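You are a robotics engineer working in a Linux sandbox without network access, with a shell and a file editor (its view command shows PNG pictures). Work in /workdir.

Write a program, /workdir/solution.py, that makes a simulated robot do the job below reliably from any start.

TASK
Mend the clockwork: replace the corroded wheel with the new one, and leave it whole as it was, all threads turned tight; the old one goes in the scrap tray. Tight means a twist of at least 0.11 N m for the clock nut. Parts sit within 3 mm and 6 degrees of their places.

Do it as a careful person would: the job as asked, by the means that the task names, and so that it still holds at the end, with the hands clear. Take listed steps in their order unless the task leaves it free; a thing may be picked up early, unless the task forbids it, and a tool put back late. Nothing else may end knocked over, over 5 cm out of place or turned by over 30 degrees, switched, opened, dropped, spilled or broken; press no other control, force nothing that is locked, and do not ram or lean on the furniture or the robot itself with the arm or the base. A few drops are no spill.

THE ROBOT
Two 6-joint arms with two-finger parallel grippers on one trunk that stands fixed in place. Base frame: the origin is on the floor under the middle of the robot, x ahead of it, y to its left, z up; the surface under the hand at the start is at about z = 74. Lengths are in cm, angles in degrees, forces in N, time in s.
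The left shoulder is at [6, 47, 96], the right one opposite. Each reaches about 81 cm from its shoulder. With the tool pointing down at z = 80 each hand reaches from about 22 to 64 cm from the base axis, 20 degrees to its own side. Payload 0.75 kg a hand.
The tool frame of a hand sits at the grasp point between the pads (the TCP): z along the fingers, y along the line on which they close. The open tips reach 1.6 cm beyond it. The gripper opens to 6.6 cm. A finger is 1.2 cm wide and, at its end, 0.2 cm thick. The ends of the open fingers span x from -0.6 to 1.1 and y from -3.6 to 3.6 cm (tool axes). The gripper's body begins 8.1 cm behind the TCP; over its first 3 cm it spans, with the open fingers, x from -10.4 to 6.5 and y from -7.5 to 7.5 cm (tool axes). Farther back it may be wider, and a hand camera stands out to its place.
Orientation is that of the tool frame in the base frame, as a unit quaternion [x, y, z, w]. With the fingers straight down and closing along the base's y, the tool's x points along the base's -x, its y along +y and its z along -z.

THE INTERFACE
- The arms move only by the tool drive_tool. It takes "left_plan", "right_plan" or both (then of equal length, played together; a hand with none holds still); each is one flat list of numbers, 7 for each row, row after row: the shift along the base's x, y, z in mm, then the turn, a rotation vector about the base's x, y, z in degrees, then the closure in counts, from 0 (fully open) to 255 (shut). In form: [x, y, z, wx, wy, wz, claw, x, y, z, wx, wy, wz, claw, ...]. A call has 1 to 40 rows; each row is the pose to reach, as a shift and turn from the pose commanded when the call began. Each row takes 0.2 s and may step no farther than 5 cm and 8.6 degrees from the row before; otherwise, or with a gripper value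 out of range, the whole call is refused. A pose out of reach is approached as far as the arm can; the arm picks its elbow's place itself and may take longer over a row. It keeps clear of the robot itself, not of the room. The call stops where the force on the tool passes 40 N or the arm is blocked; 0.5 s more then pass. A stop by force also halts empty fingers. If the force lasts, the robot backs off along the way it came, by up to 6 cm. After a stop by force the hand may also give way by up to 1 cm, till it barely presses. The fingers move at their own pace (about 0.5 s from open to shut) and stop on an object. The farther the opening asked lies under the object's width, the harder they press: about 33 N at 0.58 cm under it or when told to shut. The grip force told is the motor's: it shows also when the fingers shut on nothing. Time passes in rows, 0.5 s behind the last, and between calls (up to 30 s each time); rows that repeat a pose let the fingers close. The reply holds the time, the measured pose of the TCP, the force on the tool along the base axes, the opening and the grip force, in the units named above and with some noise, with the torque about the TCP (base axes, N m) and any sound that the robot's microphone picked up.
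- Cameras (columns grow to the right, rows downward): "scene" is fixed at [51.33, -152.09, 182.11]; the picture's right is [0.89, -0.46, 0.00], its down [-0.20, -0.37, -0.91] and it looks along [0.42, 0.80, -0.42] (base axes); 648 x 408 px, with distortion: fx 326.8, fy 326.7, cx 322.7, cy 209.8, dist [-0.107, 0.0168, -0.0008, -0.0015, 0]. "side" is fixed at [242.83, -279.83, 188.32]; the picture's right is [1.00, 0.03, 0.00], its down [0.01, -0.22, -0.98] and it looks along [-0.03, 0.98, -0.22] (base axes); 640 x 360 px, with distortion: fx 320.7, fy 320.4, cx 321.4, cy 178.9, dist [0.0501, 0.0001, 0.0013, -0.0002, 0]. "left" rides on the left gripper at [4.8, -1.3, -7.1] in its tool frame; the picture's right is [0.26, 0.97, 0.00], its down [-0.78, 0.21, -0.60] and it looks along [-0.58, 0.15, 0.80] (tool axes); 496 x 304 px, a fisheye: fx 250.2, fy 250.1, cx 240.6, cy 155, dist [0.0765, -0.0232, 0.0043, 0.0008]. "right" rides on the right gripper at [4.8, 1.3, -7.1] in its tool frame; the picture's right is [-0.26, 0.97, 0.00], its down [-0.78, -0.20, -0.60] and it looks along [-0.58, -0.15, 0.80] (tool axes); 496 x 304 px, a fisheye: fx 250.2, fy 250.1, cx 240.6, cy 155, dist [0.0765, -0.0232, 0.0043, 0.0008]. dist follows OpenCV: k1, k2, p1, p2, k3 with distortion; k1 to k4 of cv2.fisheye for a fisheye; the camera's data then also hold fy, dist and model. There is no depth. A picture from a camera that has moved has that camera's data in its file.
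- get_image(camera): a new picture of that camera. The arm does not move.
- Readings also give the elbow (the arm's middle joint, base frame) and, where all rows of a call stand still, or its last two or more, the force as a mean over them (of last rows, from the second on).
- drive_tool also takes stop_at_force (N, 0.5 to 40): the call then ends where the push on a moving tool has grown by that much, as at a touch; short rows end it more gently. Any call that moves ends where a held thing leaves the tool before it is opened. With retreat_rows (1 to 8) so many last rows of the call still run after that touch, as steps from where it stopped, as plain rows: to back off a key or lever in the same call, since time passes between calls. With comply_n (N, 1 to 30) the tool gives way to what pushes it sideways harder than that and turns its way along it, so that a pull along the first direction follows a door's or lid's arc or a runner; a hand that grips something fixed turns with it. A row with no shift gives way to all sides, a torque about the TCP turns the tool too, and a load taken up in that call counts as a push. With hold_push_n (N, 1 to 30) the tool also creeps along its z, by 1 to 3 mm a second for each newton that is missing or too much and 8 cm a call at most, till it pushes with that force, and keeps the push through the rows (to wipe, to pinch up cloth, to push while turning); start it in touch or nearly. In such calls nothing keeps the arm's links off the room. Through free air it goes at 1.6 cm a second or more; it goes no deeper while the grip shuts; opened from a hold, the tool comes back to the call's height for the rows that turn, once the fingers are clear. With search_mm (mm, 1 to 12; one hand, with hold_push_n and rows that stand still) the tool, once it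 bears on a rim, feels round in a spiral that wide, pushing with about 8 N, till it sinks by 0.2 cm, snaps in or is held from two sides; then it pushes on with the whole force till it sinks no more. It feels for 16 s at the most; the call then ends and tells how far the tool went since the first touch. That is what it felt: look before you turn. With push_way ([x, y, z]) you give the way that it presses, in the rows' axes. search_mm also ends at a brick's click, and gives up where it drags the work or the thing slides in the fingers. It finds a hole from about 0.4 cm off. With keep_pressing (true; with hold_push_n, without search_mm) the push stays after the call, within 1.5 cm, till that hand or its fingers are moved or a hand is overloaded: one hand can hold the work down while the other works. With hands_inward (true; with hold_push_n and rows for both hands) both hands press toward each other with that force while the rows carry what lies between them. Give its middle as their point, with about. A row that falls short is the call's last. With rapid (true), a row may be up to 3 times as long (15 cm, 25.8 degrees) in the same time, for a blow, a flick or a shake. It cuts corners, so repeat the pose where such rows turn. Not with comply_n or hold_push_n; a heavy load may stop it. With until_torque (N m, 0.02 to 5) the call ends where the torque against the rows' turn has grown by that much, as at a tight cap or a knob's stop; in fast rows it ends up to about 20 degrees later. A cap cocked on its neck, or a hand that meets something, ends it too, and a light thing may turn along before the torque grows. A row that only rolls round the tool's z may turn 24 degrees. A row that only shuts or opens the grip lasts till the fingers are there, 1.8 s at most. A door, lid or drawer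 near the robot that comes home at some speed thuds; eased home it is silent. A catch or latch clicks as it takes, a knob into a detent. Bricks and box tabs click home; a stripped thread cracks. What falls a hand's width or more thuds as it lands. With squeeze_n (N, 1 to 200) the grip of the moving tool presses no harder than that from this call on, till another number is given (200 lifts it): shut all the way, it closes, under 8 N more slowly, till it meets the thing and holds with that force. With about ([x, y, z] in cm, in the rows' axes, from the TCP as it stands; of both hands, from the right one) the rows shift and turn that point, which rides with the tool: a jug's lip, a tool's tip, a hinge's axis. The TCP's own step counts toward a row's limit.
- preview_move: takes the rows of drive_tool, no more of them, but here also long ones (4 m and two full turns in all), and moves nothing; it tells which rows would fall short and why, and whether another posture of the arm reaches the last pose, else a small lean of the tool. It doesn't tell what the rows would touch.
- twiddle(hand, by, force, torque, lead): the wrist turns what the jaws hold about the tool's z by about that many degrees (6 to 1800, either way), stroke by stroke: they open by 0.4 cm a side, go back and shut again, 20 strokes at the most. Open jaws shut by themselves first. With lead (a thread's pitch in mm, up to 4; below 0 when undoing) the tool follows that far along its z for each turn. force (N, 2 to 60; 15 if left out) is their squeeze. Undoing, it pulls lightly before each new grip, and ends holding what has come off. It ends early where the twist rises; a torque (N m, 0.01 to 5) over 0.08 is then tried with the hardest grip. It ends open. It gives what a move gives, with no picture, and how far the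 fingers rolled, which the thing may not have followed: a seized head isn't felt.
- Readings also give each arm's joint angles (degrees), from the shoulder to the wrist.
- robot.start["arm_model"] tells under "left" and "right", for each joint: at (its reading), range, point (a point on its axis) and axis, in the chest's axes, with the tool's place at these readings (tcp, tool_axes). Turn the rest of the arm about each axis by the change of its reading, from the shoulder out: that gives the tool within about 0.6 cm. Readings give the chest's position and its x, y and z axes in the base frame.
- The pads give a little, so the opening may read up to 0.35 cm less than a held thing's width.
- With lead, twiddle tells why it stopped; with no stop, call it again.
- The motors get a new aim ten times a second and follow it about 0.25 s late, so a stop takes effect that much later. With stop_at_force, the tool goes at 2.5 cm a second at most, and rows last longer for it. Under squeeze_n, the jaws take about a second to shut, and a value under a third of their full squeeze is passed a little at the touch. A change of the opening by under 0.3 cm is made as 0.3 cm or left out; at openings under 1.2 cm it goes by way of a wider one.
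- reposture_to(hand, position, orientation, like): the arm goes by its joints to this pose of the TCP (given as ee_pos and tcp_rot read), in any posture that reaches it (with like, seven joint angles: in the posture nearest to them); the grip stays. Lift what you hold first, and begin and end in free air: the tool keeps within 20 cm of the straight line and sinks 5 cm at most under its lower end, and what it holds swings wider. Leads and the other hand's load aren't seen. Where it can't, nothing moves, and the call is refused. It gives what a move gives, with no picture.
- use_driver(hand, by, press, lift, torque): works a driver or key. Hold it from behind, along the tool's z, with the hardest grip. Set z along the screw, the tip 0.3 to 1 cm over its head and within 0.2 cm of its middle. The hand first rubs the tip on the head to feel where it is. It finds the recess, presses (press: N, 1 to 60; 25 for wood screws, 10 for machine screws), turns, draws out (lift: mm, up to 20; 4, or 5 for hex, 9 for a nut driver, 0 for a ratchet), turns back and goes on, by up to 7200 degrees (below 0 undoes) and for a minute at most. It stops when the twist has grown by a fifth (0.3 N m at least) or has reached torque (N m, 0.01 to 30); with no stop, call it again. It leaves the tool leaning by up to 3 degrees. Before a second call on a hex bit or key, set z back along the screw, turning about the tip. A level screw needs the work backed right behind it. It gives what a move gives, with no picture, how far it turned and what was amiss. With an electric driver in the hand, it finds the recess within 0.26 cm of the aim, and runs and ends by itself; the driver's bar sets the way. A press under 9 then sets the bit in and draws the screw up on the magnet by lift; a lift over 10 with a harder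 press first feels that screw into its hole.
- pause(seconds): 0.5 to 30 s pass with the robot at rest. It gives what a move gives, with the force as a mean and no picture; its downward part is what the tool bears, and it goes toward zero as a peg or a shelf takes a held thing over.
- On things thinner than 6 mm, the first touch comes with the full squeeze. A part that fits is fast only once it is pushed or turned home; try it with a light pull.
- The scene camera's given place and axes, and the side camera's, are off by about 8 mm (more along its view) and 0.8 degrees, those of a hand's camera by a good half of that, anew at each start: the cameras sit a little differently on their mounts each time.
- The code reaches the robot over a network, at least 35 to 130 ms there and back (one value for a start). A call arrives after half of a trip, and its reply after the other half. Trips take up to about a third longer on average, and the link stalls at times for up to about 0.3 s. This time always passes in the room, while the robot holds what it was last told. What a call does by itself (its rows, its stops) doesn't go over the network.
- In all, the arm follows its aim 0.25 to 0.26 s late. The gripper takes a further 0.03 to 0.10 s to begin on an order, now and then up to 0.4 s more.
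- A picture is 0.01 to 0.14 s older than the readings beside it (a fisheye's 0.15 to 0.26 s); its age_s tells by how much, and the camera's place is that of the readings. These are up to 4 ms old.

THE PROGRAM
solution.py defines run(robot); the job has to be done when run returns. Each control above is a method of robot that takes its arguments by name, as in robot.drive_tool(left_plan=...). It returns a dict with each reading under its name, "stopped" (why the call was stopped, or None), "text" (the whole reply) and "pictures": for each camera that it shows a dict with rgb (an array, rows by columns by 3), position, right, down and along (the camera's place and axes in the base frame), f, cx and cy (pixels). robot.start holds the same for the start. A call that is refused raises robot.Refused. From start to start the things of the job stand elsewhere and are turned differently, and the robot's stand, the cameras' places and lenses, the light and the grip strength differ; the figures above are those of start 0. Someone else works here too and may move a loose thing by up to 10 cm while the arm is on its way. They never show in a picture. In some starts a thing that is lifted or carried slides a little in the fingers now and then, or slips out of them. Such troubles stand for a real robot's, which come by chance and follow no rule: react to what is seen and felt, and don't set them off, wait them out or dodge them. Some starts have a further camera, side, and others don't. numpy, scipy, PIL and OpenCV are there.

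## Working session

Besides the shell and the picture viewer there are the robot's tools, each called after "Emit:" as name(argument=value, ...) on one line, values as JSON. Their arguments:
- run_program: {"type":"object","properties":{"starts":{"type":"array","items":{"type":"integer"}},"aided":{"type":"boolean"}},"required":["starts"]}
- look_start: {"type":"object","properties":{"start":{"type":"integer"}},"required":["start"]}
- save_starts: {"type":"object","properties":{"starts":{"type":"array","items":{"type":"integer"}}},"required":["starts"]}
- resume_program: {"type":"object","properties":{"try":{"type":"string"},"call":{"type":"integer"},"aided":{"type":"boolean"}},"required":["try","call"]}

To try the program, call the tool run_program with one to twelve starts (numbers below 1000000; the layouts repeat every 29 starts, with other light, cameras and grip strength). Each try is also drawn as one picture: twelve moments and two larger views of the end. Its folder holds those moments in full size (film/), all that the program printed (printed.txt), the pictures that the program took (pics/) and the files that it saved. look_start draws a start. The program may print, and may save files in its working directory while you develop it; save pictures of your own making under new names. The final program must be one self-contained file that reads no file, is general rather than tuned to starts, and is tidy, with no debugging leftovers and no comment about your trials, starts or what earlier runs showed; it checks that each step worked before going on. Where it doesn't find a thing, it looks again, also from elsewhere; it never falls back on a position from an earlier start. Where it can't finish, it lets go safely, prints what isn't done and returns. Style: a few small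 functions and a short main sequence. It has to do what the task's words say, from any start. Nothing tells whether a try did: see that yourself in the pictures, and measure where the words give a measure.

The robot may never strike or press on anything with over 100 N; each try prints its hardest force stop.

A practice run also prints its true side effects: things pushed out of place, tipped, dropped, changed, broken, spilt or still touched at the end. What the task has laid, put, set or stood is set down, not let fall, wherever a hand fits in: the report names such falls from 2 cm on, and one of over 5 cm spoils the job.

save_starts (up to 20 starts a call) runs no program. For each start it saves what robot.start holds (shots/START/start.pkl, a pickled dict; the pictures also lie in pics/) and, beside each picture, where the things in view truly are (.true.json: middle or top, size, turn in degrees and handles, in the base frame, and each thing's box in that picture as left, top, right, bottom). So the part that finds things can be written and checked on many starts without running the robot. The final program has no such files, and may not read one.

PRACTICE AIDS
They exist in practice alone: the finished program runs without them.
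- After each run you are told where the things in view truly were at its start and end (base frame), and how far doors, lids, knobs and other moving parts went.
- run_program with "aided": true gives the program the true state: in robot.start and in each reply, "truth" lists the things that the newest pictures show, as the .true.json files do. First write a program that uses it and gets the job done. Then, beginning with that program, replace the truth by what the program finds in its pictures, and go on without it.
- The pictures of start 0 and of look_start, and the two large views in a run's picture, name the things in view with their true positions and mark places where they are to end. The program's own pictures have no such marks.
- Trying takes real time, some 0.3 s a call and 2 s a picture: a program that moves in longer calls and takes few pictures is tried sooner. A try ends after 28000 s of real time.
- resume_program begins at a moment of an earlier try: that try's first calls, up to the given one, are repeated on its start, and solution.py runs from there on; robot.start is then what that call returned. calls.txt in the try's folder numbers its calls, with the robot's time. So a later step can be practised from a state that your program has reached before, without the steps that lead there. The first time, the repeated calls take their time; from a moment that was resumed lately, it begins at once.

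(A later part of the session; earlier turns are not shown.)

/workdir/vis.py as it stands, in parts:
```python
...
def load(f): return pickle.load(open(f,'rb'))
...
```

```bash
cd /workdir && cat src/f_bench.py src/g_work.py
```

```text
# ---------------------------------------------------------------- finding things

# Places of the tool for measuring an arm against the clock: ahead, to the left and up from it, and turned by.
FAR_VIEWS = ((-10, 0, 26, 0), (-17, 0, 19, 0), (-12, 10, 22, -35), (-12, -10, 22, 35))
NEAR_VIEWS = ((-3, 0, 20, -70), (-3, 0, 20, 70), (-3, 0, 20, 0))
MIDDLE = shift(z=9)
LOOKOUTS = ((45, 33), (28, 14), (28, 35))   # where each hand looks over its half of the table


def unshaded(outline, eye, radius, z):
    """The part of an outline that a level disc about the z axis does not hide from the eye."""
    points = outline[:, :3]
    crossing = points + (eye - points) * (z - points[:, 2:]) / (eye[2] - points[:, 2:])
    return outline[norm(crossing[:, :2], axis=1) > radius]


def levelled(clock):
    return flat(apply(clock @ MIDDLE, (0, 0, 0)), heading(clock))


def raised(pose):
    return shift(z=max(0, CARRY - pose[2, 3])) @ pose


class Bench:
    """The two arms and all that they have seen of the table."""

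    def __init__(self, robot):
        self.arms = [Arm(robot, 'left'), Arm(robot, 'right')]
        self.clock, self.dial = None, shift(z=8.8)
        self.sightings, self.table, self.busy = [], None, None
        self.worker, self.helper = self.arms

    def travel(self, arm, goal):
        """Go to a pose, by way of the carrying height if it is far, with the other arm out of the way."""
        if self.busy not in (arm, None):
            self.rest(self.busy)
        self.busy, here = arm, arm.pose()
        way = twist(here, goal)
        for pose in [raised(here), raised(goal), goal] if norm(way[:2]) > 3 or norm(way[3:]) > 25 else [goal]:
            if not (arm.move(arm.reachable(pose)) or arm.move(arm.reachable(pose))):
                raise Trouble(f'the {arm.name} arm was stopped on its way')

    def overlook(self, arm, x, y):
        self.travel(arm, flat((x, y * arm.side)) @ shift(z=28) @ DOWN)

    def rest(self, arm):
        self.overlook(arm, 28, 35)
        self.busy = None

    def clock_outline(self, view):
        if self.dial is None:
            return PLATE
        eye = apply(inv(self.clock), view.eye[:3, 3])
        plate = unshaded(unshaded(PLATE, eye, 8.3, 9.7), eye, 8.3, 8.8)
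        return np.vstack([plate, moved(np.vstack([DIAL.outline, DIAL.marks]), self.dial)])

    def find_clock(self, arm):
        """Look for the dial from above, then for how the clock is turned."""
        face = moved(DIAL.outline, self.dial)
        for place in ((36, 4), (36, -12), (28, -4), (44, 16), (44, -24)):
            self.overlook(arm, *place)
            view = arm.look()
            clock, score = search(view, face[::4], flat(view.tool[:3, 3] + (8, 0, 0)), 22, 0.5)
            if score < 0.6:
                continue
            clock, _ = fit([(view, face)], clock, clock @ MIDDLE, (2, 2, 2, 3, 3, 0.01), (10, 8, 5, 3, 2))
            marks = np.vstack([PLATE[:120:3], moved(DIAL.marks, self.dial)])
            clock, score = search(view, marks, clock, 0, 0.2, range(360))
            if score > 0.5:
                self.clock = levelled(clock)
                return
        raise Trouble('the clock was not found')

    def calibrate(self, arm, viewpoints):
        """Look at the clock from several places; fit its place and all joint offsets to what is seen."""
        for ahead, left, up, yaw in viewpoints:
            middle = self.clock[:3, 3]
            short = max(0, norm((middle - arm.shoulder)[:2]) - 58)
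            lean = np.degrees(np.arctan2(short, up))
            place = flat(middle, arm.outward(middle)) @ shift(ahead - short, left, up)
            self.travel(arm, place @ turn(y=-lean) @ turn(z=yaw) @ DOWN)
            view = arm.look()
            outline = self.clock_outline(view)
            clock, _ = search(view, outline[::5], self.clock, 6, 0.4, (-6, -3, 0, 3, 6))
            clock, share = fit([(view, outline)], clock, clock @ MIDDLE, (2, 2, 2, 4, 4, 4), (10, 8, 5, 3, 2, 2))
            if share > 0.5:
                self.sightings.append((arm, arm.angles(), arm.reading(), inv(view.tool) @ clock @ MIDDLE))
                self.adjust()
        if sum(sighting[0] is arm for sighting in self.sightings) < 2:
            raise Trouble(f'the {arm.name} hand does not see the clock')

    def adjust(self):
        def misses(guess):
            middle, offsets = flat(guess, guess[2]) @ MIDDLE, dict(zip(self.arms, guess[3:].reshape(2, 6)))
            errors = [twist(middle, arm.corrected(angles, reading, offsets[arm]) @ seen)
                      for arm, angles, reading, seen in self.sightings]
            return np.r_[np.ravel(np.divide(errors, (0.07, 0.07, 0.07, 0.25, 0.25, 0.2))), guess[3:] / 2]

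        guess = np.r_[self.clock[:2, 3], heading(self.clock), self.arms[0].offsets, self.arms[1].offsets]
        guess = least_squares(misses, guess, loss='soft_l1').x
        self.clock = flat(guess, guess[2])
        self.arms[0].offsets, self.arms[1].offsets = guess[3:].reshape(2, 6)

    def measure_arms(self):
        """Calibrate both arms on the clock and give the work to the one that reaches it better."""
        for arm in self.arms:
            if not (arm.measure_mount() or arm.move(shift(x=6) @ arm.pose()) and arm.measure_mount()):
                raise Trouble(f'the {arm.name} camera does not show its fingers')
            self.rest(arm)
        self.find_clock(self.arms[0])
        for arm in self.arms:
            self.calibrate(arm, FAR_VIEWS)
        self.worker, self.helper = sorted(self.arms, key=lambda arm: norm(self.clock[:3, 3] - arm.shoulder))
        self.calibrate(self.worker, NEAR_VIEWS)
        self.table = Table(self.clock)

    def see_clock(self, arm):
        """Measure the load and the clock from where the hand is; gives the view, if the clock is where it was."""
        view, before = arm.look(), levelled(self.clock)
        clock, share = fit([(view, self.clock_outline(view))], before, before @ MIDDLE, (0.5, 0.5, 0.1, 0.15, 0.15, 2))
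        if share > 0.5:
            self.clock = clock
            return view

    def sight(self, view, part, around, span, step):
        """Search a view for a loose thing; gives how well it matches, and its pose."""
        others = [spot_of(pose) for other, pose in self.table.places.items() if other.radius < 2 and other is not part]

        def allowed(points):
            spots = points[:, 0] + 1j * points[:, 1]
            return (abs(spots - spot_of(self.clock)) > 11) & (abs(spots[:, None] - others) > 1.5).all(1)

        yaws = range(0, 180, 15) if part is TRAY else (0,)
        pose, score = search(view, part.outline, around, span, step, yaws, allowed)
        if score < 0.7:
            return 0, around
        pose, share = settle(view, part, pose, pose, (1, 1, 0.1, 0.2, 0.2, 10), np.arange(0, 360, 0.75))
        return (score, pose) if share > 0.5 else (0, around)

    def survey(self, parts):
        """Look over the whole table for where it is bare and where these things lie."""
        scores = dict.fromkeys(parts, 0.78)
        for arm in self.worker, self.helper:
            for place in LOOKOUTS:
                self.overlook(arm, *place)
                view = arm.look()
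                self.table.wood |= wood_cells(view, self.clock)
                for part in parts:
                    step = np.clip(part.radius / 6, 0.25, 1)
                    score, pose = self.sight(view, part, flat(view.tool[:3, 3] + (14, 0, 0)), 26, step)
                    if score > scores[part]:
                        scores[part], self.table.places[part] = score, pose
        for part in parts:
            if scores[part] == 0.78:
                raise Trouble(f'the {part.name} was not found')

    def see_tray(self, arm):
        """Look at the tray from beside it, where a load does not hide it; tells whether it shows."""
        tray = self.table.places[TRAY]
        for ahead, aside, up in (1, 21, 21), (-4, 24, 27), (4, 16, 27):
            beside = flat(tray[:2, 3], arm.outward(tray[:2, 3]) - 20 * arm.side) @ shift(ahead, -aside * arm.side, up)
            self.travel(arm, beside @ DOWN)
            score, self.table.places[TRAY] = self.sight(arm.look(), TRAY, tray, 12, 0.75)
            if score:
                return True
        return False

    def plan(self):
        """Find the tray and the new wheel, and choose a place for each part that comes off."""
        self.survey([TRAY, NEW_WHEEL])
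        for part in DIAL, OLD_WHEEL, MINUTE_HAND, HOUR_HAND, NUT:
            self.table.places[part] = self.table.free_place(part, self.arms if part is OLD_WHEEL else [self.worker])
# ---------------------------------------------------------------- the work

class Mender(Bench):
    """Takes parts off the clock and puts them on."""

    def seat(self, arm, part):
        """A part's pose on the clock; a round one is turned the way in which the hand gets at it."""
        seat = self.clock @ shift(*part.seat)
        if part.marks is not None:
            return seat
        ahead = arm.outward(seat[:3, 3]) - heading(seat)
        if any(part.seat[:2]):      # beside the arbor: face it, or face away from it
            ahead = min(bearing(part.seat), bearing(part.seat) - 180, key=lambda way: abs(wrap(way - ahead)))
        return seat @ turn(z=ahead)

    def hover(self, arm, part, height):
        """Hold the tool over a part's seat, its foot at this height, and look; gives the tool's pose at the seat."""
        for _ in range(3):
            pitch = arm.pitch(part, self.seat(arm, part)) if any(part.seat[:2]) else 0
            grasp = arm.grasp(part, pitch)
            self.travel(arm, shift(z=height - part.seat[2]) @ self.seat(arm, part) @ grasp)
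            if self.see_clock(arm):
                return self.seat(arm, part) @ grasp
            self.find_clock(arm)
        raise Trouble('the clock does not show from close by')

    def locate(self, arm, part, pitch=0):
        """Hover over a loose part and measure where it lies; gives the tool's pose for taking it."""
        for _ in range(4):
            place = self.table.places[part]
            place = place if part.marks is not None else self.table.facing(arm, part, place)
            grasp = arm.grasp(part, max(pitch, arm.pitch(part, place)))
            self.travel(arm, shift(z=4) @ place @ grasp)
            score, pose = self.sight(arm.look(), part, place, 3, np.clip(part.radius / 12, 0.12, 0.25))
            if not score:
                self.survey([part])
                continue
            self.table.places[part] = pose
            if norm(twist(place @ grasp, pose @ grasp)[:2]) < 1.5:
                return pose @ grasp
        raise Trouble(f'the {part.name} does not show from close by')

    def pick(self, arm, part, pitch=0):
        """Take a part from the table and measure how it sits in the fingers."""
        for _ in range(3):
            goal = self.locate(arm, part, pitch)
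            arm.grip(part.width + 1.6)
            arm.servo(shift(z=1) @ goal, near=0.2)
            if part is DIAL:        # it is heavy: feel for the table, to hold it by its whole height
                arm.slide(shift(z=-0.5) @ goal, force=5)
                arm.ease()
            else:
                arm.slide(goal)
                arm.servo(goal, near=0.25, level=1)
            if arm.grab(part, self.table.places[part]):
                arm.move(shift(z=4) @ goal)
                arm.look()
                return
            arm.let_go()
        raise Trouble(f'the {part.name} could not be taken')

    def put(self, arm, place):
        """Set the part in the fingers down on the table."""
        part = arm.load
        place = place if part.marks is not None else self.table.facing(arm, part, place)
        goal = arm.reachable(place @ inv(arm.held), arm.held[:3, 3])
        self.travel(arm, shift(z=4) @ goal)
        arm.move(shift(z=1.2) @ goal)
        arm.slide(shift(z=-0.6) @ goal)
        arm.let_go()
        self.table.places[part] = place

    def stroke(self, sense, turned, **options):
        """Turn the nut, which is so many strokes from tight, by one stroke of the wrist; gives the angle."""
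        arm = self.worker
        arm.grip(NUT.width + 1.4)
        arm.roll(-sense * ROLL - arm.angles()[5])
        goal = self.clock @ shift(*NUT.seat) @ shift(z=-0.5 + 0.073 * turned)
        arm.servo(goal @ turn(z=heading(arm.pose() @ DOWN) - heading(goal)) @ arm.grasp(NUT), 0.1, 0.15)
        if abs(arm.grip(0) - NUT.width) > 0.4:
            raise Trouble('the fingers missed the nut')
        start = arm.angles()[5]
        arm.roll(sense * ROLL - start, rise=-sense * 0.073, **options)
        return abs(arm.angles()[5] - start)

    def lift_off(self, arm, part, force=9):
        """Take hold of a part on the clock and draw it off; tells whether it came."""
        goal = shift(z=-0.5 * (part is DIAL)) @ self.hover(arm, part, 13)
        arm.grip(part.width + 1.5)
        arm.servo(shift(z=1) @ goal, near=0.15)
        arm.slide(goal)
        arm.servo(goal, near=0.25, level=1)
        if arm.grab(part, self.seat(arm, part)):
            if part is DIAL:        # held at one side it sags, which would jam it on its pins
                arm.move(arm.pose() @ shift(z=1) @ turn(x=-4 * arm.side) @ shift(z=-1))
            start = arm.pose()
            if arm.slide(shift(z=part.entry + 0.8) @ start, force=force, free=0.2) < 0.1:
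                return True
            arm.slide(start, free=0.2)
        arm.let_go()
        return False

    def take_off(self, arm, part):
        for force in [11] * 8 if part is DIAL else (10, 20, 30):
            if self.lift_off(arm, part, force):
                self.dial = None if part is DIAL else self.dial
                return
        raise Trouble(f'the {part.name} does not come off')

    def unscrew(self):
        self.hover(self.worker, NUT, 13)
        for strokes in range(7), (7, 7), (7, 7):
            for turned in strokes:
                self.stroke(-1, turned)
            self.worker.grip(NUT.width + 1.4)
            if self.lift_off(self.worker, NUT):
                return
        raise Trouble('the nut does not come off')

    def lay_aside(self, part):
        if part is NUT:
            self.unscrew()
        else:
            self.take_off(self.worker, part)
        self.put(self.worker, self.table.places[DIAL if part is HOUR_WHEEL else part])
        self.locate(self.worker, part)

    def aim(self, arm, rise, near):
        """Hold the load over its seat by so much; gives the tool's pose at the seat and the load's foot."""
        part, foot = arm.load, arm.held[:3, 3]
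        goal = self.seat(arm, part) @ inv(arm.held)
        if norm(arm.error(shift(z=rise) @ goal)[:3]) > 1.5:
            self.travel(arm, shift(z=rise) @ goal)
        arm.servo(shift(z=rise) @ goal, near, 0.25, foot, 0.3 if part is DIAL else 1.5)
        return goal, foot

    def mount(self, arm):
        """Put the part in the fingers on its post."""
        part = arm.load
        self.aim(arm, 15 - part.seat[2], 0.3)
        for _ in range(6):
            self.see_clock(arm)
            self.aim(arm, part.entry + 0.8, 0.12)
            self.see_clock(arm)
            goal, foot = self.aim(arm, part.entry + 0.5, 0.06)
            arm.slide(shift(z=-0.3) @ goal, foot, free=0.5)
            self.see_clock(arm)
            rim = [polar(part.radius * (part is DIAL), angle) for angle in (0, 125, 235)]
            gaps = apply(inv(self.seat(arm, part)) @ arm.pose() @ arm.held, rim)
            print('GAPS', (gaps - rim)[:3 if part is DIAL else 1].tolist() and (gaps - rim)[:3 if part is DIAL else 1].ravel())
            if gaps[:, 2].max() < 0.45:
                if part is HOUR_HAND and not arm.snapped:
                    arm.slide(shift(z=-0.4) @ arm.pose(), force=15, free=0)
                arm.let_go()
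                self.table.places.pop(part, None)
                return
            arm.slide(shift(z=part.entry + 0.8) @ goal, foot, 11, free=0.2)
        raise Trouble(f'the {part.name} does not go on')

    def porter(self, wheel, place):
        """The arm that best reaches both a wheel's post and a place, and the pitch it needs for that."""
        pitches = {arm: max(arm.pitch(wheel, pose) for pose in (self.seat(arm, wheel), self.table.facing(arm, wheel, place)))
                   for arm in (self.worker, self.helper)}
        return min(pitches.items(), key=lambda item: item[1])

    def carry(self, wheel, place):
        """Pick up a wheel that is bound for a place, with the arm that best reaches both; gives that arm."""
        pitches = {arm: max(arm.pitch(wheel, self.table.facing(arm, wheel, pose)) for pose in (self.table.places[wheel], place))
                   for arm in (self.worker, self.helper)}
        arm, pitch = min(pitches.items(), key=lambda item: item[1])
        self.pick(arm, wheel, pitch)
        return arm

    def scrap(self):
        """Take the corroded wheel to the tray, from hand to hand by way of the table if need be."""
        places = self.table.places
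        arm, pitch = self.porter(OLD_WHEEL, places[TRAY])
        self.take_off(arm if pitch <= 10 else self.worker, OLD_WHEEL)
        if pitch > 10:
            self.put(self.worker, places[OLD_WHEEL])
        for _ in range(3):
            if not arm.load:
                arm = self.carry(OLD_WHEEL, places[TRAY])
            if not self.see_tray(arm):
                self.put(arm, self.table.free_place(OLD_WHEEL, [arm]))
                self.survey([TRAY])
                continue
            self.put(arm, places[TRAY] @ shift(z=0.4))
            self.locate(arm, OLD_WHEEL)
            if self.see_tray(arm) and (abs((inv(places[TRAY]) @ places[OLD_WHEEL])[:2, 3]) < (3.4, 2.4)).all():
                return
        raise Trouble('the corroded wheel is not in the tray')

    def fit_wheel(self):
        """Bring the new wheel to its post, from hand to hand by way of the table if need be."""
        for _ in range(2):
            if self.porter(NEW_WHEEL, self.table.places[NEW_WHEEL])[1] > 10:
                place = self.table.free_place(NEW_WHEEL, self.arms)
                self.put(self.carry(NEW_WHEEL, place), place)
        arm, pitch = self.porter(NEW_WHEEL, self.table.places[NEW_WHEEL])
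        self.pick(arm, NEW_WHEEL, pitch)
        self.mount(arm)

    def put_back(self, part):
        self.pick(self.worker, part)
        self.mount(self.worker)
        if part is DIAL:
            self.dial = shift(*DIAL.seat)

    def press_home(self):
        """Press the hour hand onto its pipe with the fingertips, unless it has snapped on already."""
        arm = self.worker
        for _ in range(3):
            if arm.snapped:
                return
            self.hover(arm, HOUR_HAND, 14)
            top = self.seat(arm, HOUR_HAND) @ shift(z=HOUR_HAND.height + TIPS) @ DOWN
            arm.grip(1.35)
            arm.servo(shift(z=0.8) @ top, near=0.06)
            left = [arm.slide(shift(z=-1) @ top, force=force, free=0.4) for force in (10, 17, 24, 30) if not arm.snapped]
            arm.move(shift(z=4) @ top)
            if arm.snapped or abs(left[-1] - 1) < 0.25:
                return
        raise Trouble('the hour hand is not pressed home')

    def tighten(self):
        """Run the nut down till it stops the wrist twice; one that stops early is undone and set again."""
        arm = self.worker
        for _ in range(3):
            angle = 0
            while angle < 3300:
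                angle += self.stroke(1, max(0, 7 - angle / 330), until_torque=TIGHT)
                if arm.reply['stopped']:
                    break
            arm.let_go()
            if 1400 < angle < 3300:
                return
            self.unscrew()
            self.mount(arm)
        raise Trouble('the nut does not turn tight')

    def hand_angle(self, part, inner=0):
        """How far a clock hand points past twelve, going by its outline beyond a radius."""
        arm, marks = self.worker, part.marks[part.marks[:, 0] > inner]
        arm.grip(6.6)
        for ahead, yaw in (0, 0), (3, -20), (3, 20), (0, 0):
            self.travel(arm, self.clock @ shift(ahead, 0, 17.5) @ turn(z=yaw) @ DOWN)
            view = self.see_clock(arm)
            if not view:
                self.find_clock(arm)
                continue
            pose, score = search(view, marks, self.seat(arm, part), 0, 0.13, np.arange(-30, 30, 0.5))
            pose, share = fit([(view, marks)], pose, pose, (0.01, 0.02, 0.02, 0.1, 0.5, 5), (3, 2, 2))
            if min(score, share) > 0.5:
                return wrap(heading(pose) - heading(self.clock))
        raise Trouble(f'the {part.name} does not show on the dial')

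    def set_hour_hand(self):
        """Press the hour hand home; that fixes its turn, so one that is askew comes off again."""
        for near in 3, 3, 4, 5:
            self.press_home()
            if abs(self.hand_angle(HOUR_HAND)) < near:
                return
            self.take_off(self.worker, HOUR_HAND)
            self.mount(self.worker)
        raise Trouble('the hour hand does not point to twelve')

    def set_minute_hand(self):
        """Bring the minute hand, which the nut drags along, back to twelve by closing the fingers round its tip."""
        arm = self.worker
        for near in 2.5, 2.5, 3.5, 5:
            if abs(self.hand_angle(MINUTE_HAND, 4.6)) < near:
                return
            goal = self.seat(arm, MINUTE_HAND) @ shift(x=6.6, z=TIPS - 0.4) @ DOWN
            self.travel(arm, shift(z=4) @ goal)
            arm.move(shift(z=1) @ goal)
            arm.slide(goal)
            arm.servo(goal, near=0.07, level=0.2)
            arm.grip(0.7)
            arm.grip(3)
            arm.move(shift(z=4) @ goal)
        raise Trouble('the minute hand does not point to twelve')
```

```bash
cd /workdir && cat dev.py full.py build.sh ed.py lg.sh dv.py tr.py
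```

```text
"""development harness: records pictures, fits, states"""
import re,sys,pickle,glob,time,copy,numpy as np,cv2
import job
from job import *
np.set_printoptions(suppress=True,linewidth=200,precision=2)
class Proxy:
    def __init__(s,robot): s.r=robot; s.start=robot.start; s.n=0; s.truth={}; s.Refused=robot.Refused; s.clock=robot.start['clock']; s.calls=0; s.trace=None; s.told={}; s.last=robot.start; s.note(robot.start)
    def note(s,rep):
        for t in rep.get('truth') or []:
            if 'centre' in t: s.truth[t['name']]=t
    def __getattr__(s,k):
        f=getattr(s.r,k)
        def g(**kw):
            rep=f(**kw); s.calls+=1; s.clock=rep.get('clock',s.clock)
            pickle.dump((s.calls,k,kw,caller(1),{a:b for a,b in rep.items() if a not in ('pictures','truth','arm_model')},B[0] and [x.slack.copy() for x in B[0].arms]),open('trace.pkl','ab'))
            if k=='get_image': s.truth={}; s.note(rep)
            else:
                s.last=rep
                if s.trace is not None: s.trace.append(rep)
                x=[l for l in rep['text'].split('\n') if not l.startswith(('left_','right_','chest','head','clock','truth')) and 'joints allow' not in l and 'stops so far' not in l]
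                if x: print('   >>',k,' | '.join(x)[:500])
            return rep
        return g
P=[None]; B=[None]; Arm.snapped=False
def caller(n=2):
    f=sys._getframe(n); out=[]
    while f and len(out)<3:
        if f.f_code.co_filename.endswith('job.py'): out.append(f.f_code.co_name)
        f=f.f_back
    return '<'.join(out)
def tru(name):
    t=P[0].truth.get(name)
    return t and f"{t['centre']} yaw {t.get('yaw',0)+90:.0f} tilt {t.get('tilt')} z {t.get('foot_top_z')}"
def install():
    look,fit0,search0,servo0,pic0=Arm.look,job.fit,job.search,Arm.servo,Arm.picture
    def picture(a):
        p=pic0(a); n=P[0].n; P[0].n+=1; p['n']=n
        ok,png=cv2.imencode('.png',p['rgb'])
        d=dict(pic={k:v for k,v in p.items() if k!='rgb'},png=png,cam=a.name,tag=caller(),tool=a.pose(),mount=a.mount,width=a.read('gripper_width'),truth=P[0].truth,angles=a.angles(),reading=a.reading(),t=P[0].clock,
               clock=B[0].clock,dial=getattr(B[0],'dial',None),load=a.load and a.load.name,held=getattr(a,'held',None))
        pickle.dump(d,open(f'snap_{n:03d}.pkl','wb'))
        old=P[0].told
        for k,t in P[0].truth.items():
            x=tru(k)
            if old.get(k)!=x and (k in PARTS or 'clock' in k): print(f'      truth {k} {x}'); old[k]=x
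        return p
    def fit(sights,pose,about,*a,**k):
        T,sh=fit0(sights,pose,about,*a,**k); c=inv(pose)@about; n=sights[0][0].lens.get('n')
        print(f'  [{n}] fit {caller()} share {sh:.2f} at',T[:3,3],f'yaw {heading(T):.1f} tilt {np.degrees(np.arccos(min(1,abs(T[2,2])))):.1f} moved',twist(pose@c,T@c))
        pickle.dump((caller(),n,sights[0][1],pose,T,sights[0][0].hidden.astype(bool).tobytes() and np.packbits(sights[0][0].hidden)),open('fits.pkl','ab'))
        return T,sh
    def search(view,outline,pose,*a,**k):
        T,sc=search0(view,outline,pose,*a,**k)
        print(f"  [{view.lens.get('n')}] search {caller()} score {sc:.2f} at",T[:3,3],f'yaw {heading(T):.0f}'); return T,sc
    def servo(a,goal,*r,**k):
        n=P[0].calls; ok=servo0(a,goal,*r,**k); pt=shift(*k.get('point',r[2] if len(r)>2 else (0,0,0)))
        print(f'    servo {caller()} {P[0].calls-n} calls ok {ok} err',twist(a.pose()@pt,goal@pt)); return ok
    slide0,grip0,roll0=Arm.slide,Arm.grip,Arm.roll
    def slide(a,goal,*r,**k):
        n=P[0].calls; P[0].trace=tr=[]; left=slide0(a,goal,*r,**k); P[0].trace=None; pt=shift(*k.get('point',r[0] if r else (0,0,0)))
        print(f'    slide {caller()} {P[0].calls-n} calls left {left:.2f} err',twist(a.pose()@pt,goal@pt),'z/F',' '.join(f"{x[a.name+'_ee_pos'][2]-tr[0][a.name+'_ee_pos'][2]:.2f}/{x[a.name+'_ft_force'][2]:.0f}" for x in tr)); return left
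    def grip(a,w,*r,**k):
        o=grip0(a,w,*r,**k)
        if w==0: print(f'    grip {caller()} {o} {a.read("grip_force")} N at',a.pose()[:3,3],'F',a.read('ft_force'))
        return o
    def roll(a,angle,*r,**k):
        o=roll0(a,angle,*r,**k); print(f'    roll {angle:.0f} -> q6 {a.angles()[5]} at',a.pose()[:3,3],'F',a.read('ft_force'),'T',a.read('wrist_torque'),a.read('gripper_width')); return o
    Arm.picture,job.fit,job.search,Arm.servo,Arm.slide,Arm.grip,Arm.roll=picture,fit,search,servo,slide,grip,roll
def save(b,name):
    a=b.arms[0]; 
    for x in b.arms: x.robot=None
    reps=[x.reply for x in b.arms]
    for x in b.arms: x.reply={k:v for k,v in x.reply.items() if k!='pictures'}
    key=f"{P[0].last['clock']}_{P[0].last['left_ee_pos']}_{P[0].last['right_ee_pos']}".replace(' ','')
    pickle.dump((name,key,b),open(f'state_{name}.pkl','wb'))
    for x in b.arms: x.robot=P[0]
    print(f'=== STATE {name} t={P[0].last["clock"]} calls {P[0].calls}')
def begin(robot):
    install(); P[0]=p=Proxy(robot)
    if 'arm_model' in robot.start and robot.start['clock']==0:
        B[0]=Mender(p); return B[0],None
    s=robot.start; key=f"{s['clock']}_{s['left_ee_pos']}_{s['right_ee_pos']}".replace(' ','')
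    for f in sorted(glob.glob('/workdir/runs/*/state_*.pkl'))[::-1]:
        try: name,k,b=pickle.load(open(f,'rb'))
        except Exception: continue
        nums=lambda t:np.array(re.findall(r'-?[0-9.]+',t),float)
        if abs(nums(k)-nums(key)).max()<0.9:
            print('resumed',f)
            for x in b.arms: x.robot=p; x.reply=s
            B[0]=b; return b,name
    raise RuntimeError('no state '+key)
def load(f):
    d=pickle.load(open(f,'rb')); d['pic']['rgb']=cv2.imdecode(d['png'],1); return d
def view_of(d):
    v=View(d['pic'],d['tool'],d['mount'])
    for sg in (1,-1): v.hide(apply(v.tool,finger_hull(d['width'],sg)))
    return v
PARTS={p.name:p for p in vars(job).values() if isinstance(p,Part)}
def part_named(n): return PARTS[n]
Part.__reduce__=lambda s:(part_named,(s.name,))

import contextlib,traceback
def staged(robot,stages,until=None):
    """runs the named stages from the resumed one on, logging to log.txt"""
    t0=time.time()
    with open('log.txt','w',buffering=1) as f, contextlib.redirect_stdout(f):
        b,name=begin(robot); names=[n for n,_ in stages]; done=name; err=''
        try:
            for n,fn in stages[names.index(name)+1 if name else 0:]:
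                fn(b); save(b,n); done=n
                if n==until: break
        except Exception as e:
            traceback.print_exc(file=f); err=repr(e)
            try:
                a=b.busy or b.worker; a.picture(); a.load=None; a.move(a.reachable(raised(a.pose()))); a.picture()
            except Exception: pass
    print('done',done,err,'calls',P[0].calls,'pics',P[0].n,'real',round(time.time()-t0))
import sys; sys.path.insert(0,'/workdir')
from dev import *
nm=lambda p:p.name.replace(' ','_')
S=[('arms',lambda b:b.measure_arms()),('plan',lambda b:b.plan())]
S+=[('off_'+nm(p),lambda b,p=p:b.lay_aside(p)) for p in (NUT,MINUTE_HAND,HOUR_HAND,DIAL,HOUR_WHEEL)]
S+=[('scrap',lambda b:b.scrap()),('wheel',lambda b:b.fit_wheel())]
S+=[('on_'+nm(p),lambda b,p=p:b.put_back(p)) for p in (HOUR_WHEEL,DIAL,HOUR_HAND)]
S+=[('set_hour',lambda b:b.set_hour_hand())]
S+=[('on_'+nm(p),lambda b,p=p:b.put_back(p)) for p in (MINUTE_HAND,NUT)]
S+=[('tight',lambda b:b.tighten()),('set_minute',lambda b:b.set_minute_hand()),('rest',lambda b:b.rest(b.worker))]
def run(robot): staged(robot,S)
#!/bin/sh
cd /workdir; python3 - <<'P'
import glob
open('job.py','w').write('\n\n'.join(open(f).read() for f in sorted(glob.glob('src/*.py'))))
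P
import re
def sub(f,a,b):
    f='/workdir/src/'+f if '/' not in f and f[1]=='_' else f
    s=open(f).read(); assert a in s,(f,a); open(f,'w').write(s.replace(a,b,1))
def redef(f,name,new):
    """replace a method or function"""
    f='/workdir/src/'+f; s=open(f).read()
    m=re.search(r'^( *)def '+name+r'\(.*?(?=^\1(?:def |class |@)|^\S|\Z)',s,re.S|re.M); assert m,name
    tail=re.search(r'\n*$',m.group(0)).group(0)
    open(f,'w').write(s[:m.start()]+(new.strip('\n')+tail if new else '')+s[m.end():])
#!/bin/sh
# lg.sh RUN [from-state] [to-state]
f=$(ls -d runs/$(printf %03d $(expr ${1%%_*} + 0))_start${1#*_} 2>/dev/null || ls -d runs/$(printf %03d $(expr $1 + 0))_* | head -1)
if [ -n "$2" ]; then sed -n "/STATE $2/,/STATE ${3:-zzzz}/p" $f/log.txt; else cat $f/log.txt; fi | sed -E 's/<[a-z_<]*//; s/ +/ /g; s/\[ /[/g; s/ ok None//; s/ \]/]/g' | cut -c1-${W:-200} | grep -v "^ File\|\^\^"
"""dv.py RUN cols scale n...  draws the fits of those pictures (n or n:k for k-th fit)"""
import sys,pickle,glob
from dev import *
from mont import mont
def fits(run):
    out=[]
    try:
        with open(f'{run}/fits.pkl','rb') as f:
            while True: out.append(pickle.load(f))
    except (EOFError,FileNotFoundError): pass
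    return out
def draw(v,outline,T,im,sc,col=(0,0,255),hid=None):
    _,px,_=v.trace(outline,T)
    ok=v.shows(px) if hid is None else ~hid[np.clip(px[:,1].round().astype(int),0,303),np.clip(px[:,0].round().astype(int),0,495)]
    for p,o in zip(px,ok):
        if o: cv2.circle(im,tuple(int(x) for x in ((p+.5)*sc-.5)*16),int(10+3*sc),col,-1,cv2.LINE_AA,4)
def runof(r): return r if '/' in r else (glob.glob(f'/workdir/runs/{int(r.split("_")[0]):03d}_start{r.split("_")[1]}') if '_' in r else glob.glob(f'/workdir/runs/{int(r):03d}_*'))[0]
if __name__=='__main__':
    run=runof(sys.argv[1]); cols=int(sys.argv[2]); sc=float(sys.argv[3]); F=fits(run); ims=[]; labs=[]; crop='c' in sys.argv; plain='p' in sys.argv
    for a in sys.argv[4:]:
        if a in 'cp': continue
        for n in (range(int(a.split('-')[0]),int(a.split('-')[1])+1) if '-' in a else [int(a)]):
            d=load(f'{run}/snap_{n:03d}.pkl'); v=view_of(d); im=cv2.resize(d['pic']['rgb'][...,::-1],None,fx=sc,fy=sc,interpolation=cv2.INTER_CUBIC)
            last={}
            for f in F:
                if f[1]==n and 'mount' not in f[0]: last[f[0]]=f
            if not plain:
              for f,col in zip(last.values(),((0,0,255),(255,0,255),(0,255,0),(255,255,0))): draw(v,f[2],f[4],im,sc,col,np.unpackbits(f[5]).reshape(304,496)>0)
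            if crop: im=im[:int(220*sc),int(130*sc):int(350*sc)]
            ims.append(im); labs.append(f"{n} {d['tag'].split('<',1)[-1]}")
    mont(ims,'/workdir/v/m1.png',cols,1,labs)
"""tr.py RUN from to [arm]"""
import sys,pickle
from dv import runof,np
def trace(run):
    out=[]
    try:
        with open(f'{runof(run)}/trace.pkl','rb') as f:
            while True: out.append(pickle.load(f))
    except EOFError: pass
    return out
if __name__=='__main__':
    arm='right'
    for n,k,kw,who,rep,slack in trace(sys.argv[1]):
        arm='left' if 'left_plan' in kw else 'right' if 'right_plan' in kw else arm
        if int(sys.argv[2])<=n<=int(sys.argv[3]) and k!='get_image':
            p=np.reshape(kw.get(arm+'_plan',[0]*7),(-1,7))
            print(n,who[:26],arm[0],len(p),np.round(p[-1],1).tolist(),'->',rep[arm+'_ee_pos'],rep[arm+'_joint angles'] if 'j' in sys.argv else '','F',rep[arm+'_ft_force'],'T',rep[arm+'_wrist_torque'],'w',rep[arm+'_gripper_width'],rep[arm+'_grip_force'],(rep['stopped'] or '')[:30])
```

```bash
cd /workdir && python3 - <<'P'
import pickle,numpy as np
np.set_printoptions(suppress=True,precision=3,linewidth=200)
s=pickle.load(open('shots/2/start.pkl','rb'))
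for n in ('left','right'):
    m=s['arm_model'][n]
    print(n)
    for k in m: print(k,np.array(m[k]).tolist())
    print(s[n+'_joint angles'],s[n+'_ee_pos'],s[n+'_tcp_rot'])
P
ls runs | tail -12; W=220 ./lg.sh 44_2 plan | head -70
```

```text
left
at [50.72, 10.66, 0.01, 77.59, 0.07, 92.99, 50.46]
range [[-175.0, 175.0], [-104.0, 70.0], [0.0, 0.0], [2.0, 178.0], [-175.0, 175.0], [-105.0, 126.0], [-175.0, 175.0]]
point [[6.0, 47.0, -4.81], [6.0, 47.0, 0.0], [6.0, 47.0, 0.0], [13.22, 38.17, 28.38], [25.88, 22.7, 28.99], [32.2, 14.96, 29.3], [32.05, 15.13, 18.82]]
axis [[0.0, 0.0, -1.0], [0.774, 0.6331, 0.0], [0.0, 0.0, 0.0], [0.774, 0.6331, 0.0], [-0.6328, 0.7737, -0.0305], [0.7741, 0.6331, -0.0012], [0.0147, -0.016, 0.9998]]
slides [False, False, False, False, False, False, False]
tcp [31.92, 15.28, 9.33]
tool_axes [[-0.9999, 0.0036, 0.0139], [0.0038, 0.9999, 0.016], [-0.0139, 0.016, -0.9998]]
[50.7, 10.7, 0.0, 77.6, 0.1, 93.0, 50.5] [31.91, 15.26, 105.32] [0.002, 1.0, 0.008, -0.007]
right
at [51.84, 15.88, 0.0, 75.08, 0.03, 90.38, 51.45]
range [[-175.0, 175.0], [-104.0, 70.0], [0.0, 0.0], [2.0, 178.0], [-175.0, 175.0], [-105.0, 126.0], [-175.0, 175.0]]
point [[6.0, -47.0, -4.8], [6.0, -47.0, 0.0], [6.0, -47.0, 0.0], [14.61, -36.04, 27.23], [26.97, -20.32, 26.89], [33.14, -12.46, 26.72], [32.99, -12.65, 16.25]]
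axis [[0.0, 0.0, 1.0], [-0.7863, 0.6178, 0.0], [0.0, 0.0, 0.0], [-0.7863, 0.6178, 0.0], [0.6177, 0.7862, -0.0168], [-0.7863, 0.6178, 0.0005], [-0.0149, -0.0182, -0.9997]]
slides [False, False, False, False, False, False, False]
tcp [32.85, -12.82, 6.75]
tool_axes [[-0.9999, -0.0059, 0.0142], [-0.0062, 0.9998, -0.0181], [-0.0141, -0.0182, -0.9997]]
[51.8, 15.9, 0.0, 75.1, 0.0, 90.4, 51.5] [32.85, -12.82, 102.74] [-0.003, 1.0, -0.009, -0.007]
036_start3
037_start3
038_start3
039_start3
040_start3
041_start3
042_start3
043_start3
044_start14
044_start17
044_start2
044_start9
=== STATE plan t=138.4 calls 97
 [24] fit see_clock share 0.95 at [45.62 7.82 73.95] yaw -52.5 tilt 0.0 moved [0.1 -0.07 -0.05 0.04 -0.02 0.13]
 roll 167 -> q6 -168.0 at [45.42 7.9 89.15] F [6.5, -6.3, -0.2] T [0.04, 0.0, 0.05] 3.48
 servo stroke 2 calls err [-0.08 -0.02 -0.02 1.07 0.81 0.4]
 grip stroke 2.04 32.9 N at [45.72 7.83 88.3] F [2.8, -4.3, 5.8]
 roll 4 -> q6 -172.0 at [45.71 7.82 88.3] F [-0.8, -0.7, 2.7] T [-0.09, -0.04, 0.1] 2.04
 >> drive_tool left hand out of reach, approached as far as the arm can: row 1 (row 1: joint 6 at its end (1 is at the shoulder); short by 0.2 cm and 17.0 degrees)
 roll 338 -> q6 -174.9 at [45.75 8.17 88.04] F [0.0, -0.3, 0.4] T [0.0, 0.05, 0.05] 3.44
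 servo stroke 4 calls err [0.01 0.08 -0.07 0.14 0.66 0.48]
 grip stroke 2.08 33.0 N at [45.64 7.79 88.42] F [4.1, -2.3, 0.7]
 >> drive_tool left hand out of reach, approached as far as the arm can: row 1 (row 1: joint 6 at its end (1 is at the shoulder); short by 0.2 cm and 9.0 degrees)
 roll 10 -> q6 -175.1 at [45.64 7.79 88.41] F [2.7, -2.1, 0.9] T [-0.09, 0.04, 0.01] 2.08
 >> drive_tool left hand out of reach, approached as far as the arm can: row 1 (row 1: joint 6 at its end (1 is at the shoulder); short by 0.1 cm and 19.0 degrees)
 roll 340 -> q6 -175.2 at [45.29 7.67 88.41] F [-1.8, 2.1, -1.1] T [-0.06, -0.01, -0.02] 3.48
 servo stroke 2 calls err [-0.05 0.01 -0.02 0.06 1.06 -0.36]
 grip stroke 2.04 33.0 N at [45.68 7.76 88.47] F [-1.9, 0.8, 0.4]
 >> drive_tool left hand out of reach, approached as far as the arm can: row 1 (row 1: joint 6 at its end (1 is at the shoulder); short by 0.2 cm and 11.0 degrees)
 roll 10 -> q6 -175.2 at [45.69 7.76 88.47] F [-1.6, -0.2, -0.2] T [-0.09, 0.16, 0.0] 2.04
 >> drive_tool left hand out of reach, approached as far as the arm can: row 1 (row 1: joint 6 at its end (1 is at the shoulder); short by 0.1 cm and 19.0 degrees)
 roll 340 -> q6 -175.2 at [45.85 7.77 88.63] F [-0.5, 0.1, 0.9] T [0.04, 0.07, 0.04] 3.44
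 servo stroke 2 calls err [0.03 -0.09 0.06 -0.64 1.2 -0.01]
 grip stroke 2.08 33.2 N at [45.56 7.85 88.45] F [5.5, -5.2, 0.6]
 >> drive_tool left hand out of reach, approached as far as the arm can: row 1 (row 1: joint 6 at its end (1 is at the shoulder); short by 0.1 cm and 10.0 degrees)
 roll 10 -> q6 -175.0 at [45.56 7.85 88.45] F [4.3, -5.4, 0.5] T [-0.07, 0.09, 0.04] 2.08
 >> drive_tool left hand out of reach, approached as far as the arm can: row 1 (row 1: joint 6 at its end (1 is at the shoulder); short by 0.1 cm and 19.0 degrees)
 roll 340 -> q6 -175.0 at [45.56 7.86 88.45] F [5.0, -4.3, -0.1] T [0.02, 0.04, 0.04] 3.48
 servo stroke 0 calls err [0.06 -0.05 0.14 -0.53 1.17 -0.01]
 grip stroke 2.08 32.9 N at [45.56 7.85 88.45] F [1.2, -1.5, 0.7]
 >> drive_tool left hand out of reach, approached as far as the arm can: row 1 (row 1: joint 6 at its end (1 is at the shoulder); short by 0.1 cm and 10.0 degrees)
 roll 10 -> q6 -175.2 at [45.56 7.85 88.45] F [4.1, -5.7, 0.6] T [-0.07, 0.11, 0.05] 2.08
 >> drive_tool left hand out of reach, approached as far as the arm can: row 1 (row 1: joint 6 at its end (1 is at the shoulder); short by 0.1 cm and 19.0 degrees)
 roll 340 -> q6 -175.2 at [45.71 8.04 88.42] F [3.8, -4.1, -0.4] T [0.04, 0.02, 0.02] 3.48
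 servo stroke 15 calls err [0.05 0.03 -0.14 -0.18 -0.06 -11.55]
 grip stroke 2.02 33.3 N at [45.62 7.87 88.78] F [-5.7, 6.0, 0.2]
 roll -1 -> q6 -164.0 at [45.63 7.86 88.79] F [-1.7, 4.0, -0.3] T [0.02, -0.02, -0.05] 2.0
 >> drive_tool left hand out of reach, approached as far as the arm can: row 1 (row 1: joint 6 at its end (1 is at the shoulder); short by 0.1 cm and 8.0 degrees)
 roll 329 -> q6 -174.7 at [45.69 7.65 88.97] F [-0.6, 1.6, -1.1] T [0.01, -0.04, 0.07] 3.4
 servo stroke 3 calls err [-0.02 0.05 -0.03 -0.14 -0.09 0.62]
 grip stroke 2.08 33.1 N at [45.68 7.8 88.77] F [-5.1, 4.0, 1.1]
 >> drive_tool left hand out of reach, approached as far as the arm can: row 1 (row 1: joint 6 at its end (1 is at the shoulder); short by 0.2 cm and 11.0 degrees)
 roll 10 -> q6 -175.3 at [45.68 7.8 88.77] F [-5.6, 3.9, -0.6] T [-0.01, -0.09, 0.02] 2.08
 truth minute hand [47.7, 5.3, 85.8] yaw -54 tilt 0 z [85.3, 86.3]
 truth clock nut [45.8, 8.0, 87.1] yaw -57 tilt 0 z [86.3, 87.8]
 [25] fit see_clock share 0.96 at [45.58 7.84 73.94] yaw -52.6 tilt 0.1 moved [-0.05 0.03 -0.06 0.04 -0.04 -0.08]
 servo lift_off 1 calls err [-0.01 0.02 -0.12 0.71 0.34 -1.08]
 slide lift_off 6 calls left -0.03 err [0.05 0.02 0.03 0.86 0.38 -0.27] z/F 0.00/0 -0.30/1 -0.34/0 -0.63/-0 -0.68/2 -1.09/0
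 servo lift_off 0 calls err [0.05 0.02 0.03 0.86 0.38 -0.27]
 grip grab 2.06 33.8 N at [45.56 7.87 88.75] F [0.3, 0.6, -0.6]
 slide lift_off 3 calls left 1.59 err [0.01 0.02 1.59 -0.68 -0.7 -0.02] z/F 0.00/-7 0.00/-9 0.01/-11
 slide lift_off 0 calls left 0.01 err [0.01 0.02 -0.01 -0.68 -0.7 -0.02] z/F 
 roll 167 -> q6 -168.2 at [45.68 7.07 93.91] F [5.9, -6.7, 0.3] T [0.09, -0.01, 0.06] 3.56
 servo stroke 8 calls err [0.04 0.04 -0.03 -0.07 -0.15 -2.55]
 grip stroke 2.02 33.0 N at [45.55 7.9 88.82] F [-2.1, 2.5, -1.1]
 roll 1 -> q6 -165.8 at [45.56 7.89 88.82] F [1.8, -0.6, -1.8] T [-0.05, 0.02, 0.12] 2.02
 >> drive_tool left hand out of reach, approached as far as the arm can: row 1 (row 1: joint 6 at its end (1 is at the shoulder); short by 0.1 cm and 10.0 degrees)
 roll 331 -> q6 -174.9 at [45.38 7.75 89.27] F [-4.6, 4.8, -1.6] T [-0.04, -0.05, 0.06] 3.42
 servo stroke 6 calls err [-0.07 0.05 -0.14 0.16 0.02 0.01]
 grip stroke 2.06 33.3 N at [45.65 7.81 88.91] F [4.9, -2.6, 1.9]
 >> drive_tool left hand out of reach, approached as far as the arm can: row 1 (row 1: joint 6 at its end (1 is at the shoulder); short by 0.1 cm and 10.0 degrees)
 roll 10 -> q6 -175.2 at [45.65 7.81 88.91] F [4.8, -2.4, 2.7] T [0.05, 0.05, 0.08] 2.06
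 truth minute hand [47.7, 5.3, 85.8] yaw -55 tilt 0 z [85.3, 86.3]
 [26] fit see_clock share 0.97 at [45.59 7.81 73.93] yaw -52.6 tilt 0.0 moved [0.01 -0.03 -0.07 0.02 -0.02 -0.02]
 servo lift_off 2 calls err [-0.07 -0.02 -0.06 0.31 0.63 -0.48]
 slide lift_off 3 calls left 0.02 err [0.07 -0.01 -0.02 0.31 0.62 0.58] z/F 0.00/0 -0.37/0 -0.61/0
 servo lift_off 0 calls err [0.07 -0.01 -0.02 0.31 0.62 0.58]
 grip grab 2.04 33.3 N at [45.58 7.86 88.77] F [3.6, -6.0, 2.2]
 slide lift_off 2 calls left 1.58 err [0.03 -0.01 1.58 -0.1 -0.21 -0.] z/F 0.00/-6 0.01/-11
 slide lift_off 0 calls left 0.02 err [0.03 -0.01 -0.02 -0.1 -0.21 -0.] z/F 
 roll 167 -> q6 -169.8 at [45.98 7.58 93.51] F [2.4, -2.6, -0.7] T [-0.04, -0.06, 0.06] 3.56
 servo stroke 15 calls err [-0. 0.04 0.01 0.14 -0.19 -4.98]
```

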